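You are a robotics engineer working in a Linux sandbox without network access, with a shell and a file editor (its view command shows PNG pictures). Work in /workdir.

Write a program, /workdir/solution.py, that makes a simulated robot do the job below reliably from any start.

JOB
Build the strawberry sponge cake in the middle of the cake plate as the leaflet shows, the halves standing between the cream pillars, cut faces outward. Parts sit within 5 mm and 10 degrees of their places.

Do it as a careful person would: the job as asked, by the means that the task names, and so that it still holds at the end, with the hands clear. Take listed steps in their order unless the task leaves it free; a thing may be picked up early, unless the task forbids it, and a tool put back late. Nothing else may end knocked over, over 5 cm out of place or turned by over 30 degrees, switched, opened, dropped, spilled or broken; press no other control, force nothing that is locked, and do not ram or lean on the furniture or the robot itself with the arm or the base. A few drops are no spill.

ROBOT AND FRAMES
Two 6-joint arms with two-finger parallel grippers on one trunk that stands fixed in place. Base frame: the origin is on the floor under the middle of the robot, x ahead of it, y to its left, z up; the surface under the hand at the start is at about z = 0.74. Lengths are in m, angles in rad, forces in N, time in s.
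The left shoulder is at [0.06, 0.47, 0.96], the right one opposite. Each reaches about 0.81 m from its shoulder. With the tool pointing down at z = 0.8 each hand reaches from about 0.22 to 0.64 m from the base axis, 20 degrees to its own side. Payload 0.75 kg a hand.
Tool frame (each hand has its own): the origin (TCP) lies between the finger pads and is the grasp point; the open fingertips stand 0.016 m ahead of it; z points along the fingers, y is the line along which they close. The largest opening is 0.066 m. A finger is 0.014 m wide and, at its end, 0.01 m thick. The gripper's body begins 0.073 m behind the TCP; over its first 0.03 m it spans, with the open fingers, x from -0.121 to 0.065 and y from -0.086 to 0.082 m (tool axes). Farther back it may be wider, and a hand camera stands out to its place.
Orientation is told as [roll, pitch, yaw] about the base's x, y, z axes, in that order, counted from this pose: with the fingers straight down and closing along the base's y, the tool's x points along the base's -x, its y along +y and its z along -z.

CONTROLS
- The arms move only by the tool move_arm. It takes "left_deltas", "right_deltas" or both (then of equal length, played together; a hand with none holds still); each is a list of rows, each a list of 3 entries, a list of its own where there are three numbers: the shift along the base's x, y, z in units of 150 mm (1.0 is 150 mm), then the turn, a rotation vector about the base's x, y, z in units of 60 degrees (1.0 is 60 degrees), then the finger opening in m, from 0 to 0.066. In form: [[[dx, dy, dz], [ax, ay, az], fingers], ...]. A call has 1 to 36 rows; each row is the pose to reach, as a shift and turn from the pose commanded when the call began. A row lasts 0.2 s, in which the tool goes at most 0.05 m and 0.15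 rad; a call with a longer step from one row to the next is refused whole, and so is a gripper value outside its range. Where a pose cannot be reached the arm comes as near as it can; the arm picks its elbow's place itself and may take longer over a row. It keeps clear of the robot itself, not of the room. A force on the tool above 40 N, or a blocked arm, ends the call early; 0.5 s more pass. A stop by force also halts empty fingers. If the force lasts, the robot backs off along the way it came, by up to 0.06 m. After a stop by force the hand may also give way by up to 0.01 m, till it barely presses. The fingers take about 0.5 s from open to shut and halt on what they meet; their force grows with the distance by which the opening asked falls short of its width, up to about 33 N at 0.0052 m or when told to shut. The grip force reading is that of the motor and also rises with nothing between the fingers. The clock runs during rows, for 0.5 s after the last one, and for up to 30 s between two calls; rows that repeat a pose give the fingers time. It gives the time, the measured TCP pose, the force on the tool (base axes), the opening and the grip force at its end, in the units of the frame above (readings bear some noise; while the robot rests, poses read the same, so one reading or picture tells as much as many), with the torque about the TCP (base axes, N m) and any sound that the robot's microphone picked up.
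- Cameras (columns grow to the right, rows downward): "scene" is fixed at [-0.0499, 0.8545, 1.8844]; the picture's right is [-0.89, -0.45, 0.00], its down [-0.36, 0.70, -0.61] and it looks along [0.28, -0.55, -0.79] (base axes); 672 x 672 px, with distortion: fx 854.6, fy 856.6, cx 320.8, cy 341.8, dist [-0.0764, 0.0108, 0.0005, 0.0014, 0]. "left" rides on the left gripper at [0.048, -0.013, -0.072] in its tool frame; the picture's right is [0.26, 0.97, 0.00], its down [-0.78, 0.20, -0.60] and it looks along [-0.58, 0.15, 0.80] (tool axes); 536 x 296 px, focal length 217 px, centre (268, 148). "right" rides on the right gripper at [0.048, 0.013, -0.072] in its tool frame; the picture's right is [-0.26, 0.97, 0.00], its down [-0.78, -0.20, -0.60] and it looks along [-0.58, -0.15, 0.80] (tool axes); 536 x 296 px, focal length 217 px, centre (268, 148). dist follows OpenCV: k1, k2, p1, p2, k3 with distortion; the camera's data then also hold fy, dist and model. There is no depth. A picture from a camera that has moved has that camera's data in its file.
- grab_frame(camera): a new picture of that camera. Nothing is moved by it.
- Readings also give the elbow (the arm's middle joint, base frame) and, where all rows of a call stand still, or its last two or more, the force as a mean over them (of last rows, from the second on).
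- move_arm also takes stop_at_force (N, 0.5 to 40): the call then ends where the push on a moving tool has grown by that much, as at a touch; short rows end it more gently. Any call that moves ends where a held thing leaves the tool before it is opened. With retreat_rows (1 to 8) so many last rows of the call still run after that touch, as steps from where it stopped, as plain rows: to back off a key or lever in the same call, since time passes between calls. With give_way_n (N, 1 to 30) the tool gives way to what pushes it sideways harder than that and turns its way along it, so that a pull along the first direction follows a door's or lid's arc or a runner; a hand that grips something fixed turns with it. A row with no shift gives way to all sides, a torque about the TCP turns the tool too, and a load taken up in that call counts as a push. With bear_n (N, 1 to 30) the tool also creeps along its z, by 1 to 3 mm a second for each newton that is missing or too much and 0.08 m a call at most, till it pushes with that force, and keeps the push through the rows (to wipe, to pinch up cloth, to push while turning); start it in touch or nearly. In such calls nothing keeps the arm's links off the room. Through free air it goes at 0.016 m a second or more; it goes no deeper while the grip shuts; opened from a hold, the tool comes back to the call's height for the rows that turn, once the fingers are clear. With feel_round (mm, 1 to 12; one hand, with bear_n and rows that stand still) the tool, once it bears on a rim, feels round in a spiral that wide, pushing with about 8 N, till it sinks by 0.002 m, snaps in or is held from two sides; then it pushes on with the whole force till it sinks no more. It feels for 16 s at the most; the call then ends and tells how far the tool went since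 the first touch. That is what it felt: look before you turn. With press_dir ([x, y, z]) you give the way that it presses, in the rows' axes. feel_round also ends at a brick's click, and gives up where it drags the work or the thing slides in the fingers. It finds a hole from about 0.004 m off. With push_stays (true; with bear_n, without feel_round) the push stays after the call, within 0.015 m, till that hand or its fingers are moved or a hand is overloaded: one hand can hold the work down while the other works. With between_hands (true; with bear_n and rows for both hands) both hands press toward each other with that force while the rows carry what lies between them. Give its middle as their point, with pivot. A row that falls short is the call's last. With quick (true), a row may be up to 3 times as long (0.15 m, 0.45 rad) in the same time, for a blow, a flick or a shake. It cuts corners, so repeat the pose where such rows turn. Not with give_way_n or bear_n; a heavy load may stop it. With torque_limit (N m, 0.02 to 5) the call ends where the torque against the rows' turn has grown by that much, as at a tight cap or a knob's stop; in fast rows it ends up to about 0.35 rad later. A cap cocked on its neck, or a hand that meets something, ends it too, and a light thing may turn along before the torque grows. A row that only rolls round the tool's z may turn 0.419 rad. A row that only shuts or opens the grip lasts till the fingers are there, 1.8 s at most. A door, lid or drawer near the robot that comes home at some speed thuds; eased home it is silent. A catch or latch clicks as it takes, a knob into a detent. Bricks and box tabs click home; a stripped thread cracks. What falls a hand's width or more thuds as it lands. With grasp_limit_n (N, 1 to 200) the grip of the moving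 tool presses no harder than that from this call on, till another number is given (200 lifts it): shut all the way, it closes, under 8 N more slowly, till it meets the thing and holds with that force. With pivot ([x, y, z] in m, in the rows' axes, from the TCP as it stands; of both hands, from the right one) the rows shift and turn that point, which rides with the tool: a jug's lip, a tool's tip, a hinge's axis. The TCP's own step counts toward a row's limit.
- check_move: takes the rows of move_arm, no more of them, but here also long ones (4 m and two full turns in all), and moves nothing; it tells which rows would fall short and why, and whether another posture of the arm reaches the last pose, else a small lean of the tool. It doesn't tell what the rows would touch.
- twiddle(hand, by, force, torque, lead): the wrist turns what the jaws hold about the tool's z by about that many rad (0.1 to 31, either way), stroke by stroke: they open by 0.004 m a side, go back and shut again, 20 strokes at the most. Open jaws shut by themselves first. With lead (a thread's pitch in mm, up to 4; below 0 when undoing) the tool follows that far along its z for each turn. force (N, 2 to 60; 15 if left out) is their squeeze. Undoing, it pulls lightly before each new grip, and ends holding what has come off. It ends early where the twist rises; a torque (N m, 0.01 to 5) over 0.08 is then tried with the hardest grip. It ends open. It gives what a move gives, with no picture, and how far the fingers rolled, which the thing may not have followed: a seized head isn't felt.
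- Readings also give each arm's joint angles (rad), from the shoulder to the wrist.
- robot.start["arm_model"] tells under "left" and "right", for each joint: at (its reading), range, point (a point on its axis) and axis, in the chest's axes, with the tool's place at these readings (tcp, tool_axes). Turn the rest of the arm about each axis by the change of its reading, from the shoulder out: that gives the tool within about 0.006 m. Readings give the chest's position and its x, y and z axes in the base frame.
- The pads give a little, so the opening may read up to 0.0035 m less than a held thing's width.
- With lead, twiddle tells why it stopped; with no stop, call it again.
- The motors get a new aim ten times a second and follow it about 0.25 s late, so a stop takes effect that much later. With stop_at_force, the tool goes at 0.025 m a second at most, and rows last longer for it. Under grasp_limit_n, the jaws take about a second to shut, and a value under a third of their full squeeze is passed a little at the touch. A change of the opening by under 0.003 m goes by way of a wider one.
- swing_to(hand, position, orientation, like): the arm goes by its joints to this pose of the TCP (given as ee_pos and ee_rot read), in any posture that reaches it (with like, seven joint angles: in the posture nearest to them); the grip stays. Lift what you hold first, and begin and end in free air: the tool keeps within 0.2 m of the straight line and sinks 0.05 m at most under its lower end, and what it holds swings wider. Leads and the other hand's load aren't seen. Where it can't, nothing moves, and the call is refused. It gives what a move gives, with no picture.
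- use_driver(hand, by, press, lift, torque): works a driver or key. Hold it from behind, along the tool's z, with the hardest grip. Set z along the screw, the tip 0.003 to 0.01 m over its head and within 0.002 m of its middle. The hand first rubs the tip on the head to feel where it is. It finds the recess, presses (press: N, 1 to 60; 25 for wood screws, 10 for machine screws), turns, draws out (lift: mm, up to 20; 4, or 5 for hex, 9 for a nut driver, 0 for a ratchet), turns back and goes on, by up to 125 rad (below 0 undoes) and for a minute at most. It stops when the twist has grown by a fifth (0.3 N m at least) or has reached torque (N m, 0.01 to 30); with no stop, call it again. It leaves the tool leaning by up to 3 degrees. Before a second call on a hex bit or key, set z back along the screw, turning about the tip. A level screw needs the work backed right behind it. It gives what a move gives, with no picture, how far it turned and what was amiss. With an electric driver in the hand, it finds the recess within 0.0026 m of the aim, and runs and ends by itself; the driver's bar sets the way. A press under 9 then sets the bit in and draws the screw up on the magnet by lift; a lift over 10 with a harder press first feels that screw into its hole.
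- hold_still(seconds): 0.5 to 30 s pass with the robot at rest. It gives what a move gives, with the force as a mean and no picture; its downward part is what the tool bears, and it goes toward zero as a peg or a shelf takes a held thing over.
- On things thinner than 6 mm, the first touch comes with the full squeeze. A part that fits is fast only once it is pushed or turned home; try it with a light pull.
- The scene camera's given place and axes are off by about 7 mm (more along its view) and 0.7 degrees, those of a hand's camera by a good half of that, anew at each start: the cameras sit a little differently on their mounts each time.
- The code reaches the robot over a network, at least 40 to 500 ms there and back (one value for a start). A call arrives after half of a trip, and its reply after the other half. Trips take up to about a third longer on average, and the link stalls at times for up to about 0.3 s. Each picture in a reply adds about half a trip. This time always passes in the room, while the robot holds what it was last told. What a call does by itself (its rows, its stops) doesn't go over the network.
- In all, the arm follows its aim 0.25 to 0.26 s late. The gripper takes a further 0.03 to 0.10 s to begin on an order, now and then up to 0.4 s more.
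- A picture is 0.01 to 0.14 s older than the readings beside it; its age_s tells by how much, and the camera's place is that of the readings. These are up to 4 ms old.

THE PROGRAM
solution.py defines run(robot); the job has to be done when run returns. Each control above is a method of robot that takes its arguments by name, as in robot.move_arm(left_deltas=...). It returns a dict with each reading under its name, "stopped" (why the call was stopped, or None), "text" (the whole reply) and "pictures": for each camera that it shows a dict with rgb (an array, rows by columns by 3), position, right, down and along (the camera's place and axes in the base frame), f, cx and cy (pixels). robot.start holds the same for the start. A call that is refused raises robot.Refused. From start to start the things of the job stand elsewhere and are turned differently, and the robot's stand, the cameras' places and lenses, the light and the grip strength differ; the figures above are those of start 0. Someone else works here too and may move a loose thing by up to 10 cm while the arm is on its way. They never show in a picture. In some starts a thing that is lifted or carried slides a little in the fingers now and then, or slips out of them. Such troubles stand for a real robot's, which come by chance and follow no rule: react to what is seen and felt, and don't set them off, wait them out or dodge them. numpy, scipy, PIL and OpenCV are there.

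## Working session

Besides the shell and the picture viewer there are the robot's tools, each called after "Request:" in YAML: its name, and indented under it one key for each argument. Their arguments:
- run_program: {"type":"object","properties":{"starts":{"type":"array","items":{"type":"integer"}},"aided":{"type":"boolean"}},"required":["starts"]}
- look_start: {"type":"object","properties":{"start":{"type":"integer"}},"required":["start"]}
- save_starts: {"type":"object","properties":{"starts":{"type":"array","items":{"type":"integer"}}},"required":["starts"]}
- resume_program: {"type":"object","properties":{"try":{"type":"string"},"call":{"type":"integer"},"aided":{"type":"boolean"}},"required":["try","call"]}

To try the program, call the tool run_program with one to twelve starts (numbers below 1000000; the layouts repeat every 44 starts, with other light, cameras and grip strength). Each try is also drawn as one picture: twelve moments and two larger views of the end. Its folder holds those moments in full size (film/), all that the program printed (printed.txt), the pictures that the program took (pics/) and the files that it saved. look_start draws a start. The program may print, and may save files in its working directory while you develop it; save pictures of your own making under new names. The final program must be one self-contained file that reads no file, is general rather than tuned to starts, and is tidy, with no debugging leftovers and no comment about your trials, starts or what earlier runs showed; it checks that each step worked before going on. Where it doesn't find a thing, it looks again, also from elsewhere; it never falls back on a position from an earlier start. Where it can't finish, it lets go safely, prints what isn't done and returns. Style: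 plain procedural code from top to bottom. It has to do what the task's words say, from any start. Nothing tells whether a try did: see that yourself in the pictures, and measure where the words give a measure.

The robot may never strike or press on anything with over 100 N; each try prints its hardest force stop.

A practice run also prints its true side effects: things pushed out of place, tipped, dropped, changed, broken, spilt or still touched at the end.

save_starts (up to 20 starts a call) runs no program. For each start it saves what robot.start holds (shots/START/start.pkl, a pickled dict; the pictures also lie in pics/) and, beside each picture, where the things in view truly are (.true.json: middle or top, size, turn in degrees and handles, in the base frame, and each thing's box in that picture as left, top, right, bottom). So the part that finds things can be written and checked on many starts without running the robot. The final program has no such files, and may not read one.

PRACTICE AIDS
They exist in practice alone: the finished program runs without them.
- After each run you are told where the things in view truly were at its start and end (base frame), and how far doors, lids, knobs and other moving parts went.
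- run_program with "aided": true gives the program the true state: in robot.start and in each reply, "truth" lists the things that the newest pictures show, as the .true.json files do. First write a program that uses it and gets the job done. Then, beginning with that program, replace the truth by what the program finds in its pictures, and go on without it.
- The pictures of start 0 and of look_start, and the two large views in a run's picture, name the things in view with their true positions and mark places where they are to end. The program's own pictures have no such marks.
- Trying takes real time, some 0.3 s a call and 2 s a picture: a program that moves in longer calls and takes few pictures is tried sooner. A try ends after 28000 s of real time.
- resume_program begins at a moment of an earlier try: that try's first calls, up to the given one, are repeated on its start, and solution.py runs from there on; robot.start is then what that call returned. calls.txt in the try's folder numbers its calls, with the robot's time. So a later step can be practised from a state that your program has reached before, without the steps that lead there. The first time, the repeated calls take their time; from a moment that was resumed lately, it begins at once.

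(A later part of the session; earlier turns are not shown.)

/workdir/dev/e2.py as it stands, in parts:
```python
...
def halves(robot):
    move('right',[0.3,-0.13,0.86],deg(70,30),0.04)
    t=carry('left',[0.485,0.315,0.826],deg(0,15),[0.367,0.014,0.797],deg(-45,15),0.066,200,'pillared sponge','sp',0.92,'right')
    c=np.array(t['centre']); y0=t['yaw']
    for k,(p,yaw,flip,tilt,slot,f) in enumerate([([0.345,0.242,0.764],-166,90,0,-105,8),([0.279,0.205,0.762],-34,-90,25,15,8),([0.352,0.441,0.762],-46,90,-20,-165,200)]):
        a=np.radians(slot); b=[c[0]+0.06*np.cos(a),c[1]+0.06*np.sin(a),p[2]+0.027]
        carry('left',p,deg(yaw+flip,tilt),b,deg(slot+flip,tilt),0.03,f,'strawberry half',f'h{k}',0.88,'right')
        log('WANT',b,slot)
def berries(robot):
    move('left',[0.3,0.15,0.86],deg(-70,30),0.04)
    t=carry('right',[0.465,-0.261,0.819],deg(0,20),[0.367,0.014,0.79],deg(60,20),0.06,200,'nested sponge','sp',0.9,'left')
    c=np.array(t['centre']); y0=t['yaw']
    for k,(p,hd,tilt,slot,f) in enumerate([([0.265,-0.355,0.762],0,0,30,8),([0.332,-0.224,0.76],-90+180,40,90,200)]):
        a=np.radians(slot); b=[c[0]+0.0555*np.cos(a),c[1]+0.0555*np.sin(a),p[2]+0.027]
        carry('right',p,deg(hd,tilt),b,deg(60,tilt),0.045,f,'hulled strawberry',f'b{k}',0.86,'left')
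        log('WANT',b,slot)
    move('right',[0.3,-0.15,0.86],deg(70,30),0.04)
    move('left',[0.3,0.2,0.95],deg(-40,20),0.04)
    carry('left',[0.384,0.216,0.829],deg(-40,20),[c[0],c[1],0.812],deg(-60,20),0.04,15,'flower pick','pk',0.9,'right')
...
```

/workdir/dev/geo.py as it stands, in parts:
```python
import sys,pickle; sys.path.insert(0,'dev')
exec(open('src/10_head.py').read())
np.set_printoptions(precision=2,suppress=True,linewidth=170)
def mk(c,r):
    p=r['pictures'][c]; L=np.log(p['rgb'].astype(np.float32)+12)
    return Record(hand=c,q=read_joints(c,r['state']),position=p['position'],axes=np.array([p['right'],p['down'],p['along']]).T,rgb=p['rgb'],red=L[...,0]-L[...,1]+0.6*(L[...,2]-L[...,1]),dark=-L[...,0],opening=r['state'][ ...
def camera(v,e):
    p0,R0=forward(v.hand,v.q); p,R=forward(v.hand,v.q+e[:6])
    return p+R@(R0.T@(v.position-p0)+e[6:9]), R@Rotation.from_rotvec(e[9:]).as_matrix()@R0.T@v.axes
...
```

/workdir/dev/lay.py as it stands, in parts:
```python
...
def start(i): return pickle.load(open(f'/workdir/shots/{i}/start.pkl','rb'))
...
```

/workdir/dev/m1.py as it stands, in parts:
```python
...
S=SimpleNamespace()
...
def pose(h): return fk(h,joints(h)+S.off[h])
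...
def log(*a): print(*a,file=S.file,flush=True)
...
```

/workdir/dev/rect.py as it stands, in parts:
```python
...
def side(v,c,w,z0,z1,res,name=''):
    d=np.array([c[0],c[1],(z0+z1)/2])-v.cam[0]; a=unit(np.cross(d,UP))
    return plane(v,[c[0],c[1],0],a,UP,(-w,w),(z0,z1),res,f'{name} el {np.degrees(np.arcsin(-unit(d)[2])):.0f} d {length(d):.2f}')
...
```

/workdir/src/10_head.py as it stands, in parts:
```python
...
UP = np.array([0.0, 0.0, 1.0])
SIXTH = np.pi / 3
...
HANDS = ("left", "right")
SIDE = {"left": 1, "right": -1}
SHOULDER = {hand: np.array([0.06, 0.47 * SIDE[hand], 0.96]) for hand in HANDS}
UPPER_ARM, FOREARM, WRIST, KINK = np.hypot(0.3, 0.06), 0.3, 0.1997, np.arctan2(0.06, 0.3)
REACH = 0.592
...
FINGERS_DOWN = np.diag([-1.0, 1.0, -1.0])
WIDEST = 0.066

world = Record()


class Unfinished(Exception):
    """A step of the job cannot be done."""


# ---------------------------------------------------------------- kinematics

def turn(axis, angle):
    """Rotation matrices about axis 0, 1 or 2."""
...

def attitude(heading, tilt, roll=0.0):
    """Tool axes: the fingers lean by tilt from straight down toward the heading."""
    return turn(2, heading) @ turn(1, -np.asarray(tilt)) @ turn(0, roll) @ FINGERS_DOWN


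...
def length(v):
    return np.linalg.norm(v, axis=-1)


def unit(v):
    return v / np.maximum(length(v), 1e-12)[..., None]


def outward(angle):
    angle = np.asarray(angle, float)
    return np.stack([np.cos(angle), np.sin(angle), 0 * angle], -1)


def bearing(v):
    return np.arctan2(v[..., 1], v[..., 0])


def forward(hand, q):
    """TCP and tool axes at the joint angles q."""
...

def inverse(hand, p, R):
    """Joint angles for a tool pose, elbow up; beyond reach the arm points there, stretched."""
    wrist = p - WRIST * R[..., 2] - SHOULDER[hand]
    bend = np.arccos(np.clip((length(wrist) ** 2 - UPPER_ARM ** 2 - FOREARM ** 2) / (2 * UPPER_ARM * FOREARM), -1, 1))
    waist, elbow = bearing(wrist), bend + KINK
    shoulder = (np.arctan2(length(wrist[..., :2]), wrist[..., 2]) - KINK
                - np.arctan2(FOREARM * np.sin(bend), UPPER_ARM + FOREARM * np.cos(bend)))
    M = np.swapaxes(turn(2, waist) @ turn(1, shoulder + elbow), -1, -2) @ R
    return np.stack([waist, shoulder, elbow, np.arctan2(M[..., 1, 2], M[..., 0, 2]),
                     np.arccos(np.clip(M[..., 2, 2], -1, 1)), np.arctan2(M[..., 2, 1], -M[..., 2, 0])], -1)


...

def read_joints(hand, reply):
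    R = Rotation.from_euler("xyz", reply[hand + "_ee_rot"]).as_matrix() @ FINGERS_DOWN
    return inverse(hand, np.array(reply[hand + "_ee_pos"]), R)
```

```bash
cd /workdir && python3 - <<'E'
s=open('src/10_head.py').read()
s=s.replace('''    """Joint angles for a tool pose, elbow up; beyond reach the arm points there, stretched."""
    wrist = p - WRIST * R[..., 2] - SHOULDER[hand]
    bend = np.arccos(np.clip((length(wrist) ** 2 - UPPER_ARM ** 2 - FOREARM ** 2) / (2 * UPPER_ARM * FOREARM), -1, 1))
''','''    """Joint angles for a tool pose, elbow up; beyond reach the arm points there, stretched."""
    wrist = p - WRIST * R[..., 2] - SHOULDER[hand]
    span = np.clip(length(wrist), 0.1, stretch)
    bend = np.arccos((span ** 2 - UPPER_ARM ** 2 - FOREARM ** 2) / (2 * UPPER_ARM * FOREARM))
''').replace("def inverse(hand, p, R):","def inverse(hand, p, R, stretch=REACH + 0.004):")
s=s.replace('''def read_joints(hand, reply):
    R = Rotation.from_euler("xyz", reply[hand + "_ee_rot"]).as_matrix() @ FINGERS_DOWN
    return inverse(hand, np.array(reply[hand + "_ee_pos"]), R)
''','''def read_pose(hand):
    R = Rotation.from_euler("xyz", world.reply[hand + "_ee_rot"]).as_matrix() @ FINGERS_DOWN
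    return np.array(world.reply[hand + "_ee_pos"]), R


def joints(hand):
    """The true joint angles: their readings and the calibrated errors."""
    return inverse(hand, *read_pose(hand), UPPER_ARM + FOREARM - 1e-6) + world.arm[hand].errors[:6]


def tool(hand):
    return forward(hand, joints(hand))
''')
s=s.replace('''def attitude(''','''def rotation(vector):
    vector = np.asarray(vector, float)
    return Rotation.from_rotvec(vector.reshape(-1, 3)).as_matrix().reshape(vector.shape + (3,))


def turn_between(A, B):
    """The rotation vector that takes the axes A to B."""
    return Rotation.from_matrix(B @ np.swapaxes(A, -1, -2)).as_rotvec()


def place(p, R, points):
    """Points given in the frames (p, R), in the base frame."""
    return p[..., None, :] + points @ np.swapaxes(R, -1, -2)


def attitude(''')
open('src/10_head.py','w').write(s)
E
cat > src/20_room.py <<'E'


# ---------------------------------------------------------------- room to move

def finger(opening, sign):
    """Points on one finger, in the tool frame."""
    z = np.array([0.0165, 0.013, 0.009, 0.004, -0.002, -0.008, -0.015, -0.022, -0.03, -0.04, -0.05, -0.062, -0.073])
    knots = [-0.073, -0.048, -0.03, 0.0, 0.0185]
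    half_width = np.interp(z, knots, [0.028, 0.028, 0.02, 0.01, 0.0045])
    inner = np.interp(z, knots, [0.006, 0.006, 0.004, 0.0015, 0.0])
    outer = np.interp(z, knots, [0.026, 0.026, 0.021, 0.01, 0.002])
    return np.vstack([np.stack([a * half_width, sign * (opening / 2 + y), z], -1)
                      for a in (-1, 0, 1) for y in (inner, outer)])


def block(x, y, z):
    return np.stack(np.meshgrid(np.linspace(*x), np.linspace(*y), np.linspace(*z)), -1).reshape(-1, 3)


def gripper(hand, opening):
    """Points on the fingers, their rail, the camera and the motor, in the tool frame."""
    camera_y = -0.013 * SIDE[hand]
    return np.vstack([finger(opening, 1), finger(opening, -1),
                      block((-0.04, 0.025, 3), (-0.086, 0.086, 7), (-0.105, -0.07, 2)),
                      block((0.042, 0.065, 2), (camera_y - 0.012, camera_y + 0.012, 2), (-0.097, -0.073, 2)),
                      block((-0.127, -0.07, 3), (-0.03, 0.03, 3), (-0.147, -0.093, 2)),
                      block((-0.04, 0.04, 2), (-0.03, 0.03, 2), (-0.22, -0.16, 2))])


def posts(without=None):
    """All that stands on the table, as upright cylinders: x, y, radius and top."""
    rows = [np.zeros((0, 4))]
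    for thing in world.things:
        if thing is not without:
            shape = KINDS[thing.kind].posts
            tops = place(thing.p, thing.R, shape[:, :3])
            lean = np.sqrt(max(0.0, 1 - thing.R[2, 2] ** 2))
            rows.append(np.c_[tops[:, :2], shape[:, 3], tops[:, 2] + lean * shape[:, 3]])
    return np.vstack(rows)


def over_rim(tray, points):
    """How far the points are outside the middle line of a tray's rim."""
    local = np.abs((points - tray.p) @ tray.R)[..., :2]
    return (local - TRAY_HALF + 0.002).max(-1)


def clearance(clouds, obstacles):
    """The room left round each cloud of points; a height counts 2.5 times as much as a distance."""
    clouds = clouds.astype(np.float32)
    x, y, z = np.moveaxis(clouds, -1, 0)
    room = np.minimum(2.5 * (z - TABLE), (world.back - x) * np.cos(LEAFLET_LEAN) + (z - TABLE) * np.sin(LEAFLET_LEAN))
    for tray in world.trays:
        outside = over_rim(tray, clouds)
        room = np.minimum(room, np.maximum(np.abs(outside) - 0.002, 2.5 * (z - TRAY_RIM)))
        room = np.minimum(room, np.maximum(outside, 2.5 * (z - TRAY_FLOOR)))
    room = room.min(-1)
    middle = clouds.mean(-2)
    extent, lowest = length(clouds[..., :2] - middle[..., None, :2]).max(-1), z.min(-1)
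    for px, py, radius, top in obstacles.astype(np.float32):
        near = np.maximum(length(middle[..., :2] - (px, py)) - extent - radius, 2.5 * (lowest - top)) < room
        gap = np.maximum(np.hypot(x[near] - px, y[near] - py) - radius, 2.5 * (z[near] - top))
        room[near] = np.minimum(room[near], gap.min(-1))
    return room


def hand_room(hand, p, R):
    """The clearance of the hand, and of what it holds, at these poses."""
    arm = world.arm[hand]
    return clearance(place(p, R, np.vstack([gripper(hand, arm.opening), arm.load])), posts())
E
cat > src/30_motion.py <<'E'


# ---------------------------------------------------------------- motion

def sag(q):
    """By how much the soft joints must be led to bear the arm's weight."""
    upper, fore = np.sin(q[1] + KINK), np.sin(q[1] + q[2])
    return 1e-3 * np.array([0, -11 * (upper + fore), -8 * fore, 8 * fore * np.sin(q[3]) * np.sin(q[4]), 0, 0])


def command_for(hand, q):
    """The pose to command for the true joint angles q, ahead of sag and friction."""
    arm = world.arm[hand]
    p, R = forward(hand, q - arm.errors[:6] + sag(q) + FRICTION_LAG * arm.moving)
    return p + arm.shift, rotation(arm.twist) @ R


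def forget_command(hand):
    arm = world.arm[hand]
    arm.command, arm.moving, arm.shift, arm.twist = read_pose(hand), np.zeros(6), np.zeros(3), np.zeros(3)


def send(hand, poses, **options):
    """Plays the commanded poses as rows; tells whether they all ran."""
    arm = world.arm[hand]
    for first in range(0, len(poses), 20):
        part, (p0, R0) = poses[first:first + 20], arm.command
        rows = [[((p - p0) / 0.15).tolist(), (turn_between(R0, R) / SIXTH).tolist(), arm.opening] for p, R in part]
        world.reply = world.robot.move_arm(**{hand + "_deltas": rows}, **options)
        arm.command = part[-1]
        if world.reply["stopped"]:
            forget_command(hand)
            return False
    return True


def drive(hand, path):
    """Follows a path of true joint angles, one to a row."""
    arm = world.arm[hand]
    poses, before, run = [arm.command], joints(hand), np.zeros(6)
    for q in path:
        run = np.where(run * (q - before) > 0, run, 0) + q - before
        arm.moving, before = np.where(np.abs(run) > 0.002, np.sign(run), arm.moving), q
        (p0, R0), (p, R) = poses[-1], command_for(hand, q)
        twist = turn_between(R0, R)
        count = int(max(length(p - p0) / 0.049, length(twist) / 0.147)) + 1
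        poses += [(p0 + (p - p0) * k, rotation(twist * k) @ R0) for k in np.arange(1, count + 1) / count]
    return send(hand, poses[1:] + poses[-1:])


def paced(hand, path, step):
    """Spaces a dense joint path into rows of at most step, starting and ending gently."""
    p, R = forward(hand, path)
    cost = np.maximum(length(np.diff(p, axis=0)) / step, length(turn_between(R[:-1], R[1:])) / 0.135)
    done = np.r_[0, np.cumsum(cost + 1e-9)]
    speed = np.ones(int(done[-1] + 2.2))
    speed[0], speed[-1] = 0.5, 0.3
    marks = np.cumsum(speed) / speed.sum() * done[-1]
    return np.stack([np.interp(marks, done, angles) for angles in path.T], -1)


def straight(hand, start, end):
    share = np.linspace(0, 1, 12)[:, None]
    return inverse(hand, start[0] + share * (end[0] - start[0]),
                   rotation(share * turn_between(start[1], end[1])) @ start[1])


def trim(hand, p, R, gain):
    """Learns from where the free hand has come to rest; returns by how much it missed p."""
    arm, (p_now, R_now) = world.arm[hand], tool(hand)
    arm.shift = np.clip(arm.shift + gain * (p - p_now), -0.02, 0.02)
    arm.twist = np.clip(arm.twist + gain * turn_between(R_now, R), -0.06, 0.06)
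    return p - p_now


def glide(hand, p, R, step=0.012, gain=0.0):
    """A straight move; returns by how much the hand missed p."""
    path = straight(hand, tool(hand), (p, R))
    ran = drive(hand, paced(hand, path, step))
    return trim(hand, *forward(hand, path[-1]), gain * ran)


def travel(hand, p, R):
    """Goes to a pose through the air, over whatever is in the way."""
    other = HANDS[hand == "left"]
    if world.arm[other].at_work:
        park(other)
    world.arm[hand].at_work = True
    for _ in range(3):
        p0, R0 = tool(hand)
        ends = hand_room(hand, np.array([p0, p]), np.array([R0, R]))
        for height in np.arange(min(p0[2], p[2]), 1.12, 0.02):
            up, down = (np.r_[a[:2], max(a[2], height)] for a in (p0, p))
            across = np.linspace(inverse(hand, up, R0), inverse(hand, down, R), 40)
            share = np.linspace(0, 1, 40)
            margin = np.minimum(0.05, 0.2 * np.minimum(share, 1 - share) * length(p - p0) + 0.025)
            if (hand_room(hand, *forward(hand, across)) > np.minimum(margin, max(0.02, ends.min() - 0.005))).all():
                break
        legs = [straight(hand, (p0, R0), (up, R0))] if up[2] > p0[2] + 0.001 else []
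        legs += [across] + ([straight(hand, (down, R), (p, R))] if down[2] > p[2] + 0.001 else [])
        if drive(hand, np.vstack([paced(hand, leg, 0.036) for leg in legs])):
            trim(hand, *forward(hand, legs[-1][-1]), 0.5)
            return
        p0, R0 = tool(hand)
        glide(hand, p0 + 0.04 * UP, R0)
    raise Unfinished("the %s arm is blocked" % hand)


def park(hand):
    world.arm[HANDS[hand == "left"]].at_work, busy = False, world.arm[HANDS[hand == "left"]].at_work
    travel(hand, np.array([0.26, 0.5 * SIDE[hand], 1.03]), attitude(0.0, 0.0))
    world.arm[HANDS[hand == "left"]].at_work, world.arm[hand].at_work = busy, False


def fingers(hand, opening, **options):
    """Opens or shuts the fingers; returns how far apart they end."""
    arm = world.arm[hand]
    arm.opening = float(opening)
    send(hand, [arm.command] * 2, **options)
    return world.reply[hand + "_gripper_width"]
E
```

```text
(no output)
```

```bash
cd /workdir && python3 - <<'E'
s=open('src/30_motion.py').read()
s=s.replace('''    other = HANDS[hand == "left"]
    if world.arm[other].at_work:
        park(other)
    world.arm[hand].at_work = True
    for _ in range(3):
''','''    for _ in range(3):
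''')
a=s.index('def park(hand):'); b=s.index('def fingers(')
s=s[:a]+'''def use(hand):
    """Parks every arm but this one on its own side."""
    for other in HANDS:
        if other != hand and not world.arm[other].parked:
            travel(other, np.array([0.26, 0.5 * SIDE[other], 1.03]), attitude(0.0, 0.0))
        world.arm[other].parked = other != hand


'''+s[b:]
open('src/30_motion.py','w').write(s)
s=open('src/10_head.py').read()
s=s.replace('''WIDEST = 0.066
''','''WIDEST = 0.066
PINCH = 0.008
FRICTION_LAG = np.array([2.5, 12, 6, 3.5, 3.5, 2]) * 1e-3
LIKELY_ERRORS = np.array([0.03] * 6 + [0.004] * 3 + [0.007] * 3)

# The work place.
TABLE, TRAY_FLOOR, TRAY_RIM, PEDESTAL, PLATE_TOP = 0.74, 0.744, 0.752, 0.774, 0.75
TRAY_HALF = np.array([0.17, 0.14])
LEAFLET_LEAN = 0.44
''')
open('src/10_head.py','w').write(s)
E
cat > src/15_kinds.py <<'E'


# ---------------------------------------------------------------- the parts

def lathe(profile, angles=np.arange(16) * np.pi / 8):
    """Points on a body of revolution; the profile lists radius and height."""
    return np.vstack([radius * outward(angles) + height * UP for radius, height in profile])


def six(radius, *rest):
    return [(*(radius * outward(k * SIXTH))[:2], *rest) for k in range(6)]


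BERRY_PROFILE = [(0.008, 0.0), (0.011, 0.002), (0.013, 0.005), (0.014, 0.01), (0.013, 0.016), (0.0105, 0.022),
                 (0.007, 0.027), (0.003, 0.031), (0.001, 0.032)]
BAND = [(0, 0, 0.001, 0.0791, "red", "foot"), (0, 0, 0.0215, 0.0791, "red", "top")]

# Each part has its origin at its foot and z along its axis; the cut face of a half looks along x.
# posts: x, y, top and radius of cylinders that cover it.  circles: x, y, z, radius and look of its markings.
KINDS = {
    "plate": Record(posts=np.array([(0, 0, 0.01, 0.11)]),
                    circles=[(0, 0, 0.01, 0.0869, "dark", "line"), (0, 0, 0.01, 0.1037, "dark", "line")]),
    "pillared sponge": Record(posts=np.array([(0, 0, 0.03, 0.08), (0, 0, 0.064, 0.0255)] + six(0.064, 0.064, 0.0115)),
                              circles=BAND),
    "nested sponge": Record(posts=np.array([(0, 0, 0.03, 0.08), (0, 0, 0.046, 0.02)] + six(0.056, 0.035, 0.0205)),
                            circles=BAND + six(0.056, 0.0323, 0.0178, "red", "rope")),
    "half": Record(posts=np.array([(-0.007, 0, 0.032, 0.008), (-0.005, 0.008, 0.022, 0.007),
                                   (-0.005, -0.008, 0.022, 0.007)]),
                   hull=lathe(BERRY_PROFILE, np.linspace(0.5, 1.5, 9) * np.pi), colour="red"),
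    "berry": Record(posts=np.array([(0, 0, 0.02, 0.014), (0, 0, 0.032, 0.009)]),
                    hull=lathe(BERRY_PROFILE), colour="red"),
    "pick": Record(posts=np.array([(0, 0, z, 0.006) for z in (0.005, 0.02, 0.035, 0.05)] + [(0, 0, 0.082, 0.0105)]),
                   hull=lathe([(0.0105, 0.069), (0.0105, 0.082)]), colour="green"),
    "rose": Record(posts=np.array([(0, 0, z, 0.003) for z in (0.002, 0.012, 0.022)] + [(0, 0, 0.05, 0.022)]),
                   hull=lathe([(0.012, 0.04), (0.021, 0.048), (0.021, 0.058)]), colour="red"),
}


def new_thing(kind, p, R=np.eye(3)):
    return Record(kind=kind, p=np.array(p, float), R=R)


def known(kind):
    return [thing for thing in world.things if thing.kind == kind]
E
cat > src/40_camera.py <<'E'


# ---------------------------------------------------------------- cameras

def picture_axes(picture):
    return np.array([picture["right"], picture["down"], picture["along"]]).T


def camera_pose(hand, q, errors):
    """Where the camera truly is when the joints read q."""
    shift, axes = world.arm[hand].mount
    p, R = forward(hand, q + errors[:6])
    return p + R @ (shift + errors[6:9]), R @ rotation(errors[9:]) @ axes


def project(view, points):
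    local = (points - view.p) @ view.R
    return local[..., :2] / np.maximum(local[..., 2:], 0.004) * view.f + view.centre


def snap(hand):
    """A picture of a hand's camera, as colour maps that are blank where the fingers are."""
    arm, picture = world.arm[hand], world.robot.grab_frame(camera=hand)["pictures"][hand]
    R = picture_axes(picture) @ arm.mount[1].T
    view = Record(hand=hand, f=picture["f"], centre=np.array([picture["cx"], picture["cy"]]),
                  q=inverse(hand, picture["position"] - R @ arm.mount[0], R, UPPER_ARM + FOREARM - 1e-6))
    view.p, view.R = camera_pose(hand, view.q, arm.errors)
    light = np.log(picture["rgb"].astype(np.float32) + 12)
    blind = np.zeros(light.shape[:2], np.uint8)
    for sign in (1, -1):
        points = place(*forward(hand, view.q + arm.errors[:6]), finger(world.reply[hand + "_gripper_width"], sign))
        cv2.fillConvexPoly(blind, cv2.convexHull(project(view, points).astype(np.int32)), 1)
    light[cv2.dilate(blind, np.ones((7, 7), np.uint8)) > 0] = np.nan
    r, g, b = np.moveaxis(light, -1, 0)
    view.maps = {"red": r - g + 0.6 * (b - g), "green": g - r + 0.6 * (g - b), "dark": -r, "wood": g - b}
    return view


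def sample(view, colour, pixels):
    return map_coordinates(view.maps[colour], [pixels[..., 1], pixels[..., 0]], order=1, cval=np.nan)


def colour_at(view, colour, points):
    return sample(view, colour, project(view, points))


def average(values, axis=0, doubt=0.0):
    """The mean of the values that were seen, drawn toward zero where few were."""
    values = np.asarray(values)
    return np.nansum(values, axis) / (np.isfinite(values).sum(axis) + doubt + 1e-9)


def in_sight(eye, points, obstacles):
    ray = (eye - points)[..., None, :]
    offset, rise = obstacles[:, :2] - points[..., None, :2], obstacles[:, 3] - points[..., None, 2]
    share = np.clip((offset * ray[..., :2]).sum(-1) / (length(ray[..., :2]) ** 2 + 1e-9), 0, rise / ray[..., 2])
    return ~((length(offset - share[..., None] * ray[..., :2]) < obstacles[:, 2] - 0.002) & (rise > 0.003)).any(-1)


def ground_grid(centre, reach, step):
    x, y = (np.arange(c - r, c + r + step / 2, step) for c, r in zip(centre[:2], np.broadcast_to(reach, 2)))
    return np.stack(np.broadcast_arrays(x[:, None], y, centre[2]), -1)


def best_of(candidates, scores):
    index = np.unravel_index(np.argmax(scores), scores.shape)
    return candidates[index], scores[index]


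# ---------------------------------------------------------------- plate and sponges

def plate_votes(view, grid, step):
    """How well a thin green ring of the plate's size shows round each point of the grid."""
    top = np.nan_to_num(colour_at(view, "green", grid), nan=0.0).astype(np.float32)
    ridge = np.clip(top - cv2.medianBlur(top, 5), 0, 0.1) * (top > -0.15)
    offsets = length(ground_grid(np.zeros(3), 0.1, step)) - KINDS["plate"].circles[0][3]
    ring, halo = np.exp(-(offsets / 0.004) ** 2), np.exp(-(offsets / 0.01) ** 2)
    return cv2.filter2D(ridge, -1, ring / ring.sum() - halo / halo.sum(), borderType=cv2.BORDER_CONSTANT)


def find_plate(views, near, reach):
    grid = ground_grid(np.r_[near[:2], PLATE_TOP], reach + 0.1, 0.002)
    votes = np.mean([plate_votes(view, grid, 0.002) for view in views], 0)
    p, score = best_of(grid[50:-50, 50:-50], votes[50:-50, 50:-50])
    return new_thing("plate", np.r_[p[:2], TABLE]), score


def band_votes(view, feet):
    """How well the pink band of a sponge shows for each of these feet."""
    around = feet[..., None, :] + 0.079 * outward(bearing(view.p - feet)[..., None] + np.linspace(-1, 1, 9))
    below, band, above = (colour_at(view, "red", around + z * UP) for z in (-0.01, 0.011, 0.032))
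    return np.moveaxis(np.clip(band - np.maximum(below, above), -0.05, 0.15), -1, 0)


def find_sponge(kind, views, near, reach):
    grid = ground_grid(near, reach, 0.004)
    p, score = best_of(grid, average(np.vstack([band_votes(view, grid) for view in views]), doubt=5))
    return new_thing(kind, p), score


def trace(view, thing, reach):
    """Finds the thing's circles in a picture, at most reach pixels from where they are expected."""
    rays, circles, scales = [], [], []
    steps = np.arange(-reach - 6, reach + 6.1, 0.25)
    for x, y, z, radius, colour, look in KINDS[thing.kind].circles:
        ring = outward(np.linspace(0, 2 * np.pi, int(800 * radius), endpoint=False))
        points, out = place(thing.p, thing.R, radius * ring + (x, y, z)), ring @ thing.R.T
        pixels = project(view, points)
        across = unit(project(view, points + 1e-4 * np.cross(thing.R[:, 2], out)) - pixels)[:, ::-1] * (1, -1)
        across *= np.sign((across * (project(view, points + 1e-4 * UP) - pixels)).sum(-1))[:, None]
        profile = sample(view, colour, pixels[:, None] + across[:, None] * steps[:, None])
        soft = gaussian_filter1d(profile, 3, axis=1, truncate=2)
        if look == "line":
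            response = soft - np.maximum(np.roll(soft, 12, 1), np.roll(soft, -12, 1))
        elif look == "rope":
            response = gaussian_filter1d(profile, 8, axis=1, truncate=2) - gaussian_filter1d(profile, 24, axis=1, truncate=1)
        else:
            response = (np.roll(soft, 3, 1) - np.roll(soft, -3, 1)) * (1 if look == "top" else -1)
        response = response[:, 24:-24]
        best = response.argmax(1)
        good = (response.max(1) > 0.04) & (best > 0) & (best < response.shape[1] - 1)
        good &= in_sight(view.p, points, posts(without=thing)) & (length(points - view.p) < 0.5)
        if look in ("top", "foot"):
            good &= (unit(view.p - points) * out).sum(-1) > 0.35
        found = pixels + across * steps[24:-24][best, None]
        rays.append(np.c_[(found - view.centre) / view.f, np.ones(len(found))][good])
        circles.append(np.tile((x, y, z, radius), (good.sum(), 1)))
        scales.append(1e4 * np.abs((across * (project(view, points + 1e-4 * out) - pixels)).sum(-1))[good])
    return Record(view=view, thing=thing, rays=np.vstack(rays), circles=np.vstack(circles), scales=np.hstack(scales))


def misfit(sighting, camera, pose):
    """By how many pixels the traced points miss their circles."""
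    eye, rays = (camera[0] - pose[0]) @ pose[1], sighting.rays @ camera[1].T @ pose[1]
    points = eye + rays * ((sighting.circles[:, 2] - eye[2]) / rays[:, 2])[:, None]
    return (length(points[:, :2] - sighting.circles[:, :2]) - sighting.circles[:, 3]) * sighting.scales


def adjust(sightings, tolerance, hands=()):
    """Fits the things, and the errors of these hands, to the sightings; returns how many points fit in each."""
    things = list({id(s.thing): s.thing for s in sightings}.values())
    views = list({id(s.view): s.view for s in sightings}.values())

    def unpack(x):
        moves, errors = x[:3 * len(things)].reshape(-1, 3), dict(zip(hands, x[3 * len(things):].reshape(-1, 12)))
        poses = {id(t): (t.p + (a, b, 0), turn(2, c) @ t.R) for t, (a, b, c) in zip(things, moves)}
        cameras = {id(v): camera_pose(v.hand, v.q, errors[v.hand]) if v.hand in hands else (v.p, v.R) for v in views}
        return poses, cameras, errors

    def misfits(x):
        poses, cameras, _ = unpack(x)
        return [misfit(s, cameras[id(s.view)], poses[id(s.thing)]) for s in sightings]

    likely = np.hstack([np.full(3 * len(things), 0.3)] + [LIKELY_ERRORS] * len(hands))
    x = np.hstack([np.zeros(3 * len(things))] + [world.arm[hand].errors for hand in hands])
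    for _ in range(4):
        miss = np.hstack(misfits(x))
        slopes = np.stack([(np.hstack(misfits(x + 1e-6 * e)) - miss) / 1e-6 for e in np.eye(len(x))], -1)
        step = np.zeros(len(x))
        for _ in range(8):
            weighted = slopes.T / (1 + ((miss + slopes @ step) / tolerance) ** 2) / 9
            step = -np.linalg.solve(weighted @ slopes + np.diag(likely ** -2), weighted @ miss + x / likely ** 2)
        x += step
        if np.abs(step).max() < 0.003:
            break
    counts = np.array([(np.abs(miss) < 1.5).sum() for miss in misfits(x)])
    poses, cameras, errors = unpack(x)
    for thing in things:
        thing.p, thing.R = poses[id(thing)]
    for view in views:
        view.p, view.R = cameras[id(view)]
    for hand in hands:
        world.arm[hand].errors = errors[hand]
    return counts
E
cat > dev/off.py <<'E'
"""Offline harness: loads the source parts and replays logged pictures."""
import glob,pickle,sys,time,os
for f in sorted(glob.glob('/workdir/src/*.py')): exec(compile(open(f).read(),f,'exec'))
np.set_printoptions(precision=2,suppress=True,linewidth=170)
def boot(start):
    world.reply=start; world.things=[]; world.trays=[]; world.back=0.56; world.front=0.0; world.arm={}
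    for h in HANDS:
        p,R=read_pose(h); pic=start['pictures'][h]
        world.arm[h]=Record(errors=np.zeros(12),mount=(R.T@(pic['position']-p),R.T@picture_axes(pic)),opening=WIDEST,load=np.zeros((0,3)),parked=False)
def replay(h,r,state):
    world.robot=Record(grab_frame=lambda camera:r); world.reply=state
    v=snap(h); v.rgb=r['pictures'][h]['rgb']; v.truth=r.get('truth'); return v
def sheet(ims,cols,path='/workdir/view/a.png'):
    H=max(i.shape[0] for i in ims);W=max(i.shape[1] for i in ims)
    ims=[cv2.copyMakeBorder(i,0,H-i.shape[0]+2,0,W-i.shape[1]+2,0) for i in ims]
    while len(ims)%cols: ims.append(np.zeros_like(ims[0]))
    cv2.imwrite(path,np.vstack([np.hstack(ims[k:k+cols]) for k in range(0,len(ims),cols)]))
E
cat > /tmp/t1.py <<'E'
exec(open('/workdir/dev/off.py').read())
for s in (5,49,93):
    L=pickle.load(open(f'runs/006_start{s}/log.pkl','rb'))
    st=pickle.load(open(f'runs/011_start{s}/log.pkl','rb'))[0]
    boot(st)
    L=L[1] if isinstance(L,tuple) else L
    V=[replay(c,r,r['state']) for c,n,r in L if c!='scene' and not n]
    t=time.time(); S=[]
    for v in V:
        pl,sc=find_plate([v],np.array([.5,0,0]),0.25); print(v.hand[0],(pl.p[:2]*1e3).round(),round(sc*1e3,1),end=' | ')
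        if sc>0.004: S.append(trace(v,pl,6))
    print(time.time()-t)
    plate=new_thing('plate',np.median([x.thing.p for x in S],0))
    for x in S: x.thing=plate
    t=time.time()
    print(adjust(S,20,HANDS),adjust(S,2,HANDS),plate.p*1e3)
    for reach in (4,2):
        print(adjust([trace(v,plate,reach) for v in V],reach/4,HANDS),plate.p*1e3)
    for h in HANDS: e=world.arm[h].errors; print(h,np.degrees(e[:6]),e[6:9]*1e3,np.degrees(e[9:]))
    print(time.time()-t); t=time.time()
    for k,y in (('pillared sponge',.3),('nested sponge',-.3)):
        sp,sc=find_sponge(k,V[::3],np.array([.55,y,PEDESTAL]),0.2); print(sp.p*1e3,sc,time.time()-t)
E
python3 /tmp/t1.py
```

```text
r [358.  12.] 9.1 | r [628.  58.] 1.2 | r [722. 136.] 2.2 | r [644. -70.] 2.9 | r [356.   4.] 6.7 | r [356.   4.] 8.0 | r [358.   6.] 5.6 | r [356.   4.] 7.8 | r [356.   4.] 6.3 | r [360.  14.] 9.9 | r [358.  14.] 4.6 | r [360.  14.] 7.1 | r [360.  10.] 13.9 | r [358.  10.] 9.6 | r [358.  10.] 9.7 | r [358.  10.] 9.7 | r [358.   8.] 9.6 | r [358.  10.] 9.7 | r [360.  10.] 13.6 | r [360.  10.] 7.6 | r [652. -70.] 4.6 | r [376.   4.] 2.8 | r [650.  50.] 1.0 | r [646.  50.] 1.1 | r [596. -42.] 1.1 | r [704.  -6.] 1.2 | r [666.  48.] 1.1 | r [ 692. -172.] 2.1 | r [360.  10.] 10.9 | r [358.  16.] 4.7 | r [358.  10.] 13.1 | r [360.  10.] 9.0 | r [360.  10.] 7.8 | r [360.  10.] 10.1 | r [360.  10.] 8.2 | r [360.  10.] 8.4 | r [360.  10.] 15.1 | r [686. -62.] 3.8 | r [362.  14.] 9.3 | r [360.  10.] 17.5 | r [360.  10.] 16.2 | r [360.  10.] 17.5 | r [360.   8.] 17.5 | r [360.   8.] 16.7 | r [360.  10.] 16.1 | r [360.  10.] 16.3 | r [360.  12.] 6.0 | r [360.  14.] 3.4 | r [360.   8.] 18.4 | r [362.  14.] 9.0 | r [362.  14.] 9.1 | r [362.  14.] 8.4 | r [362.  14.] 9.6 | r [362.  14.] 8.7 | l [362.  12.] 11.0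 | l [356.   6.] 7.4 | l [362.  10.] 9.8 | l [360.  16.] 9.3 | l [354.  12.] 5.9 | l [356.  12.] 6.2 | l [354.  12.] 6.3 | l [354.  10.] 5.9 | l [352.  10.] 5.6 | l [364.  12.] 10.7 | l [360.  10.] 7.1 | l [354.  10.] 5.4 | l [362.  12.] 10.4 | l [360.  10.] 10.4 | l [360.   8.] 9.7 | l [360.  10.] 10.2 | l [362.  10.] 9.7 | l [360.  10.] 11.3 | l [356.   6.] 6.5 | l [368.   8.] 9.8 | l [358.   8.] 6.0 | l [360.  14.] 12.9 | 3.229506254196167
[ 32  18  18  15  20  19  22  10  10  37  22  22  21  22  25  31  15   0  19   4  19  25  23  29  24  26  23  41  42  35  30  28  32  33  34   9  51  48  48  43  56  39
  73  50  77  82  47  52  50  48  37  88  82  39  76  93  92 101  94  91  43  95  40  97] [ 32  19  21  20  22  21  44  18  24  45  32  32  36  34  34  64  32   0  38  23  38  29  24  31  26  26  57  57  79  50  47  49  51  49  51  32  73  48  49  44  56  44
  73  50  77  82  50  52  51  48  41  88  82  42  76  93  92 101  94  91  43 100  40  97] [364.74  14.69 740.  ]
[ 53   0  16   0  35  37  36  39  35  46  22  26  56  37  36  36  36  35  81  35  26   6   0   0   0   0   0   0  41  25  43  32  30  40  28  32  60   1  57  85  51  49
  50  52  49  56  35  10  73  48  50  44  57  47  74  50  82  85  55  55  58  55  50  87  83  50  77  97  94 105  99  98  43 103  45 101] [365.9   14.88 740.  ]
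[ 52   0  17   3  37  40  37  40  37  46  22  26  69  47  47  47  49  47  84  40  27  14   0   0   0   0   0   0  47  25  42  44  38  48  41  43  86  21  57  94  50  49
  51  55  50  58  35   9  84  49  50  44  58  47  76  50  82  86  55  55  59  56  49  89  84  51  82 100 100 105 101 101  43 105  45 101] [366.23  15.16 740.  ]
left [-0.54  0.27 -0.08  1.86  0.06  1.71] [0.17 1.76 1.25] [0.01 0.19 0.08]
right [ 0.33  0.03 -0.06 -0.33 -0.51  0.87] [-2.   -1.43  0.22] [-0.12 -0.14  0.06]
2.4462172985076904
[486. 320. 774.] 0.11833333968721767 1.2788619995117188
[ 466. -260.  774.] 0.09032299429289307 3.111271858215332
r [358.   8.] 9.7 | r [670.  50.] 1.1 | r [354.  28.] 3.1 | r [640. -66.] 3.5 | r [358.   4.] 5.5 | r [356.   2.] 7.2 | r [358.   4.] 5.3 | r [358.   4.] 5.1 | r [358.   4.] 5.8 | r [358.  16.] 12.9 | r [358.  10.] 4.7 | r [356.  16.] 10.1 | r [356.   6.] 15.3 | r [354.   8.] 10.2 | r [356.   8.] 10.4 | r [354.   8.] 10.8 | r [356.   8.] 10.7 | r [354.   8.] 10.1 | r [358.  10.] 12.9 | r [362.   8.] 8.2 | r [648. -68.] 5.7 | r [376.  -2.] 4.1 | r [660.  46.] 1.2 | r [702.  -2.] 1.0 | r [704.   0.] 1.2 | r [702. -10.] 1.3 | r [702.   8.] 1.1 | r [ 692. -174.] 3.0 | r [362.   8.] 10.0 | r [358.  12.] 5.2 | r [356.  12.] 17.9 | r [356.   6.] 9.0 | r [358.   6.] 8.5 | r [358.   6.] 9.3 | r [358.   6.] 9.2 | r [356.   6.] 8.6 | r [358.   6.] 16.2 | r [680. -60.] 4.1 | r [362.  12.] 9.4 | r [362.  12.] 15.5 | r [356.   8.] 20.8 | r [356.   6.] 20.1 | r [356.   8.] 19.8 | r [356.   8.] 20.7 | r [356.   8.] 19.9 | r [356.   8.] 18.9 | r [364.  12.] 8.4 | r [358.  16.] 5.1 | r [356.   6.] 20.6 | r [362.  12.] 9.3 | r [362.  10.] 8.4 | r [362.  12.] 8.0 | r [364.  12.] 9.7 | r [362.  12.] 9.2 | l [366.  18.] 16.3 | l [362.   8.] 8.3 | l [368.  14.] 14.7 | l [360.  24.]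 11.0 | l [356.  18.] 9.7 | l [356.  16.] 9.3 | l [356.  18.] 9.9 | l [356.  18.] 9.4 | l [356.  18.] 8.6 | l [372.  14.] 12.0 | l [368.   6.] 11.4 | l [360.  14.] 7.7 | l [370.  12.] 13.8 | l [368.  14.] 16.8 | l [368.  12.] 16.7 | l [368.  14.] 17.1 | l [368.  14.] 15.3 | l [366.  14.] 17.6 | l [364.  10.] 7.0 | l [376.  10.] 11.1 | l [364.  12.] 7.4 | l [360.  20.] 16.4 | 2.8890745639801025
[ 12  15  19  15  16  17  26   0  18  31  13  16  13  22  19  31  32   0   1  34   2  17  22  23  26  24  26  17   0  15  38  26  26  36  44  28  27   9   7  62  43  46
  41  50  45  76  48  88  83  57  56  65  56  53  91  82  48  82 111  98 109 103 100  41 101  44 105] [ 37  19  26  19  20  23  44  13  25  48  33  33  35  35  33  54  32   0   0  41  18  37  26  25  30  28  29  58   0  56  76  49  50  53  54  50  48  32   8  71  43  46
  41  50  45  76  48  88  83  57  56  65  56  54  91  82  48  82 111  98 109 103 100  41 101  44 105] [363.95  14.25 740.  ]
[ 49   0   6   0  35  39  36  36  35  44  22  26  49  35  33  35  39  34  78  34  27  15   0   0   0   0   0   0  43  23  42  27  27  33  28  29  61  23  60  85  49  49
  53  52  49  49  37   9  72  45  49  43  52  47  83  47  88  85  64  61  68  61  58  91  87  50  83 110 100 111 106 100  42 101  45 105] [365.52  14.87 740.  ]
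[ 53   0  16   3  35  42  38  38  37  46  24  25  66  48  52  47  52  48  87  43  27  21   0   0   0   0   0   0  50  25  41  44  41  49  39  42  90  23  60  92  52  51
  61  54  55  54  40   8  84  48  49  43  55  47  83  49  93  86  65  63  69  64  61  94  91  52  85 107 106 115 106 104  43 104  45 106] [366.13  15.21 740.  ]
left [-0.7   0.24 -0.03  1.9   0.05  2.13] [-0.76 -3.97  1.92] [ 0.   -0.13  0.15]
right [ 0.36 -0.06 -0.02 -0.25 -0.47  1.61] [ 0.94 -1.99 -3.86] [-0.34  0.17  0.11]
3.8303825855255127
[470. 312. 774.] 0.1189946681223877 1.273491621017456
[ 466. -260.  774.] 0.09262976395407663 2.85878586769104
r [360.  10.] 8.8 | r [628.  54.] 1.0 | r [606.  52.] 1.8 | r [614.  20.] 1.9 | r [360.   4.] 4.8 | r [360.   4.] 6.6 | r [362.   6.] 4.8 | r [360.   4.] 6.0 | r [360.   4.] 5.3 | r [360.  20.] 3.7 | r [362.  12.] 4.0 | r [614.  32.] 1.9 | r [360.  12.] 8.2 | r [360.  12.] 5.3 | r [360.  12.] 5.3 | r [360.  12.] 5.3 | r [360.  12.] 5.2 | r [360.  12.] 4.7 | r [362.  12.] 12.5 | r [362.  12.] 4.6 | r [360.  10.] 4.2 | r [360.   2.] 3.4 | r [ 632. -126.] 0.7 | r [668.  44.] 0.7 | r [598. -48.] 0.9 | r [610. -24.] 1.2 | r [580.  16.] 0.6 | r [742.  82.] 1.4 | r [362.  10.] 6.7 | r [360.  14.] 3.9 | r [358.  16.] 5.0 | r [360.  12.] 5.3 | r [360.  10.] 5.6 | r [360.  12.] 5.7 | r [360.  10.] 5.0 | r [360.  10.] 5.6 | r [360.  10.] 9.3 | r [360.  10.] 2.9 | r [364.  10.] 9.8 | r [364.  10.] 14.4 | r [358.  12.] 8.4 | r [358.  12.] 5.8 | r [358.  12.] 6.7 | r [358.  12.] 8.2 | r [358.  12.] 6.2 | r [358.  12.] 5.9 | r [364.  12.] 10.7 | r [616.  28.] 2.7 | r [358.  10.] 8.0 | r [364.  10.] 9.4 | r [364.  10.] 9.2 | r [364.  10.] 8.1 | r [364.  10.] 9.7 | r [364.  10.] 8.1 | l [360.  20.] 14.5 | l [362.  12.] 7.8 | l [364.  18.] 16.5 | l [358.  22.] 6.8 | l [350.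  18.] 8.8 | l [350.  18.] 8.8 | l [350.  20.] 8.7 | l [350.  18.] 9.3 | l [350.  18.] 7.9 | l [368.  18.] 17.5 | l [368.  12.] 14.9 | l [356.  16.] 8.2 | l [368.  16.] 16.6 | l [366.  16.] 19.5 | l [366.  16.] 21.6 | l [366.  18.] 19.7 | l [366.  16.] 19.2 | l [364.  16.] 20.0 | l [360.  12.] 5.8 | l [374.  12.] 15.6 | l [358.  14.] 6.5 | l [356.  20.] 12.8 | 3.3744325637817383
[ 42  18  22  18  21  20   6  36  28  27  24  27  23  31  15  25  24  18  27  23  28  23  25  39  43  40  24  29  29  29  29  36   4  44  44  49  37  51  38  76  46  78
  82  53  51  60  53  51  86  80  43  74 105  94 103  99  94  36 101  41  93] [ 42  18  22  18  21  20  18  44  33  32  35  34  32  69  30  25  41  37  28  23  30  25  25  50  53  67  47  46  48  49  45  47  32  69  44  52  44  53  42  77  46  78
  81  53  55  60  61  51  86  83  43  76 105  97 108 100  96  36 101  41  99] [365.62  14.08 740.  ]
[ 48   0   4   0  35  38  37  39  36  43  22  25  56  41  38  39  36  34  79  35  27  13   0   0   0   0   0   0  45   9  41  37  35  39  34  35  59  16  59  83  48  48
  49  51  46  52  39  10  69  51  54  45  55  48  76  45  85  85  60  60  64  65  54  88  86  51  79 109  99 108 105 102  36 102  43 103] [366.38  14.27 740.  ]
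[ 51   0  14   3  37  40  38  40  38  43  24  26  64  45  48  43  40  39  84  38  28  21   0   0   0   0   0   0  49  24  40  41  37  48  39  41  71  22  60  89  47  48
  48  50  45  53  47   9  69  52  55  45  57  48  82  47  87  85  63  63  68  67  55  89  86  51  81 109 104 115 107 108  36 104  45 107] [366.9   14.48 740.  ]
left [-0.57  0.25 -0.08  1.87  0.03  2.17] [-3.81 -2.76 -2.24] [-0.02 -0.18  0.15]
right [ 0.26  0.   -0.02 -0.25 -0.47  1.38] [ 0.48 -0.08 -1.88] [-0.24  0.28  0.08]
4.113260269165039
[478. 312. 774.] 0.1203125044665886 1.418245553970337
[ 466. -260.  774.] 0.09046929081233908 3.0828397274017334
```

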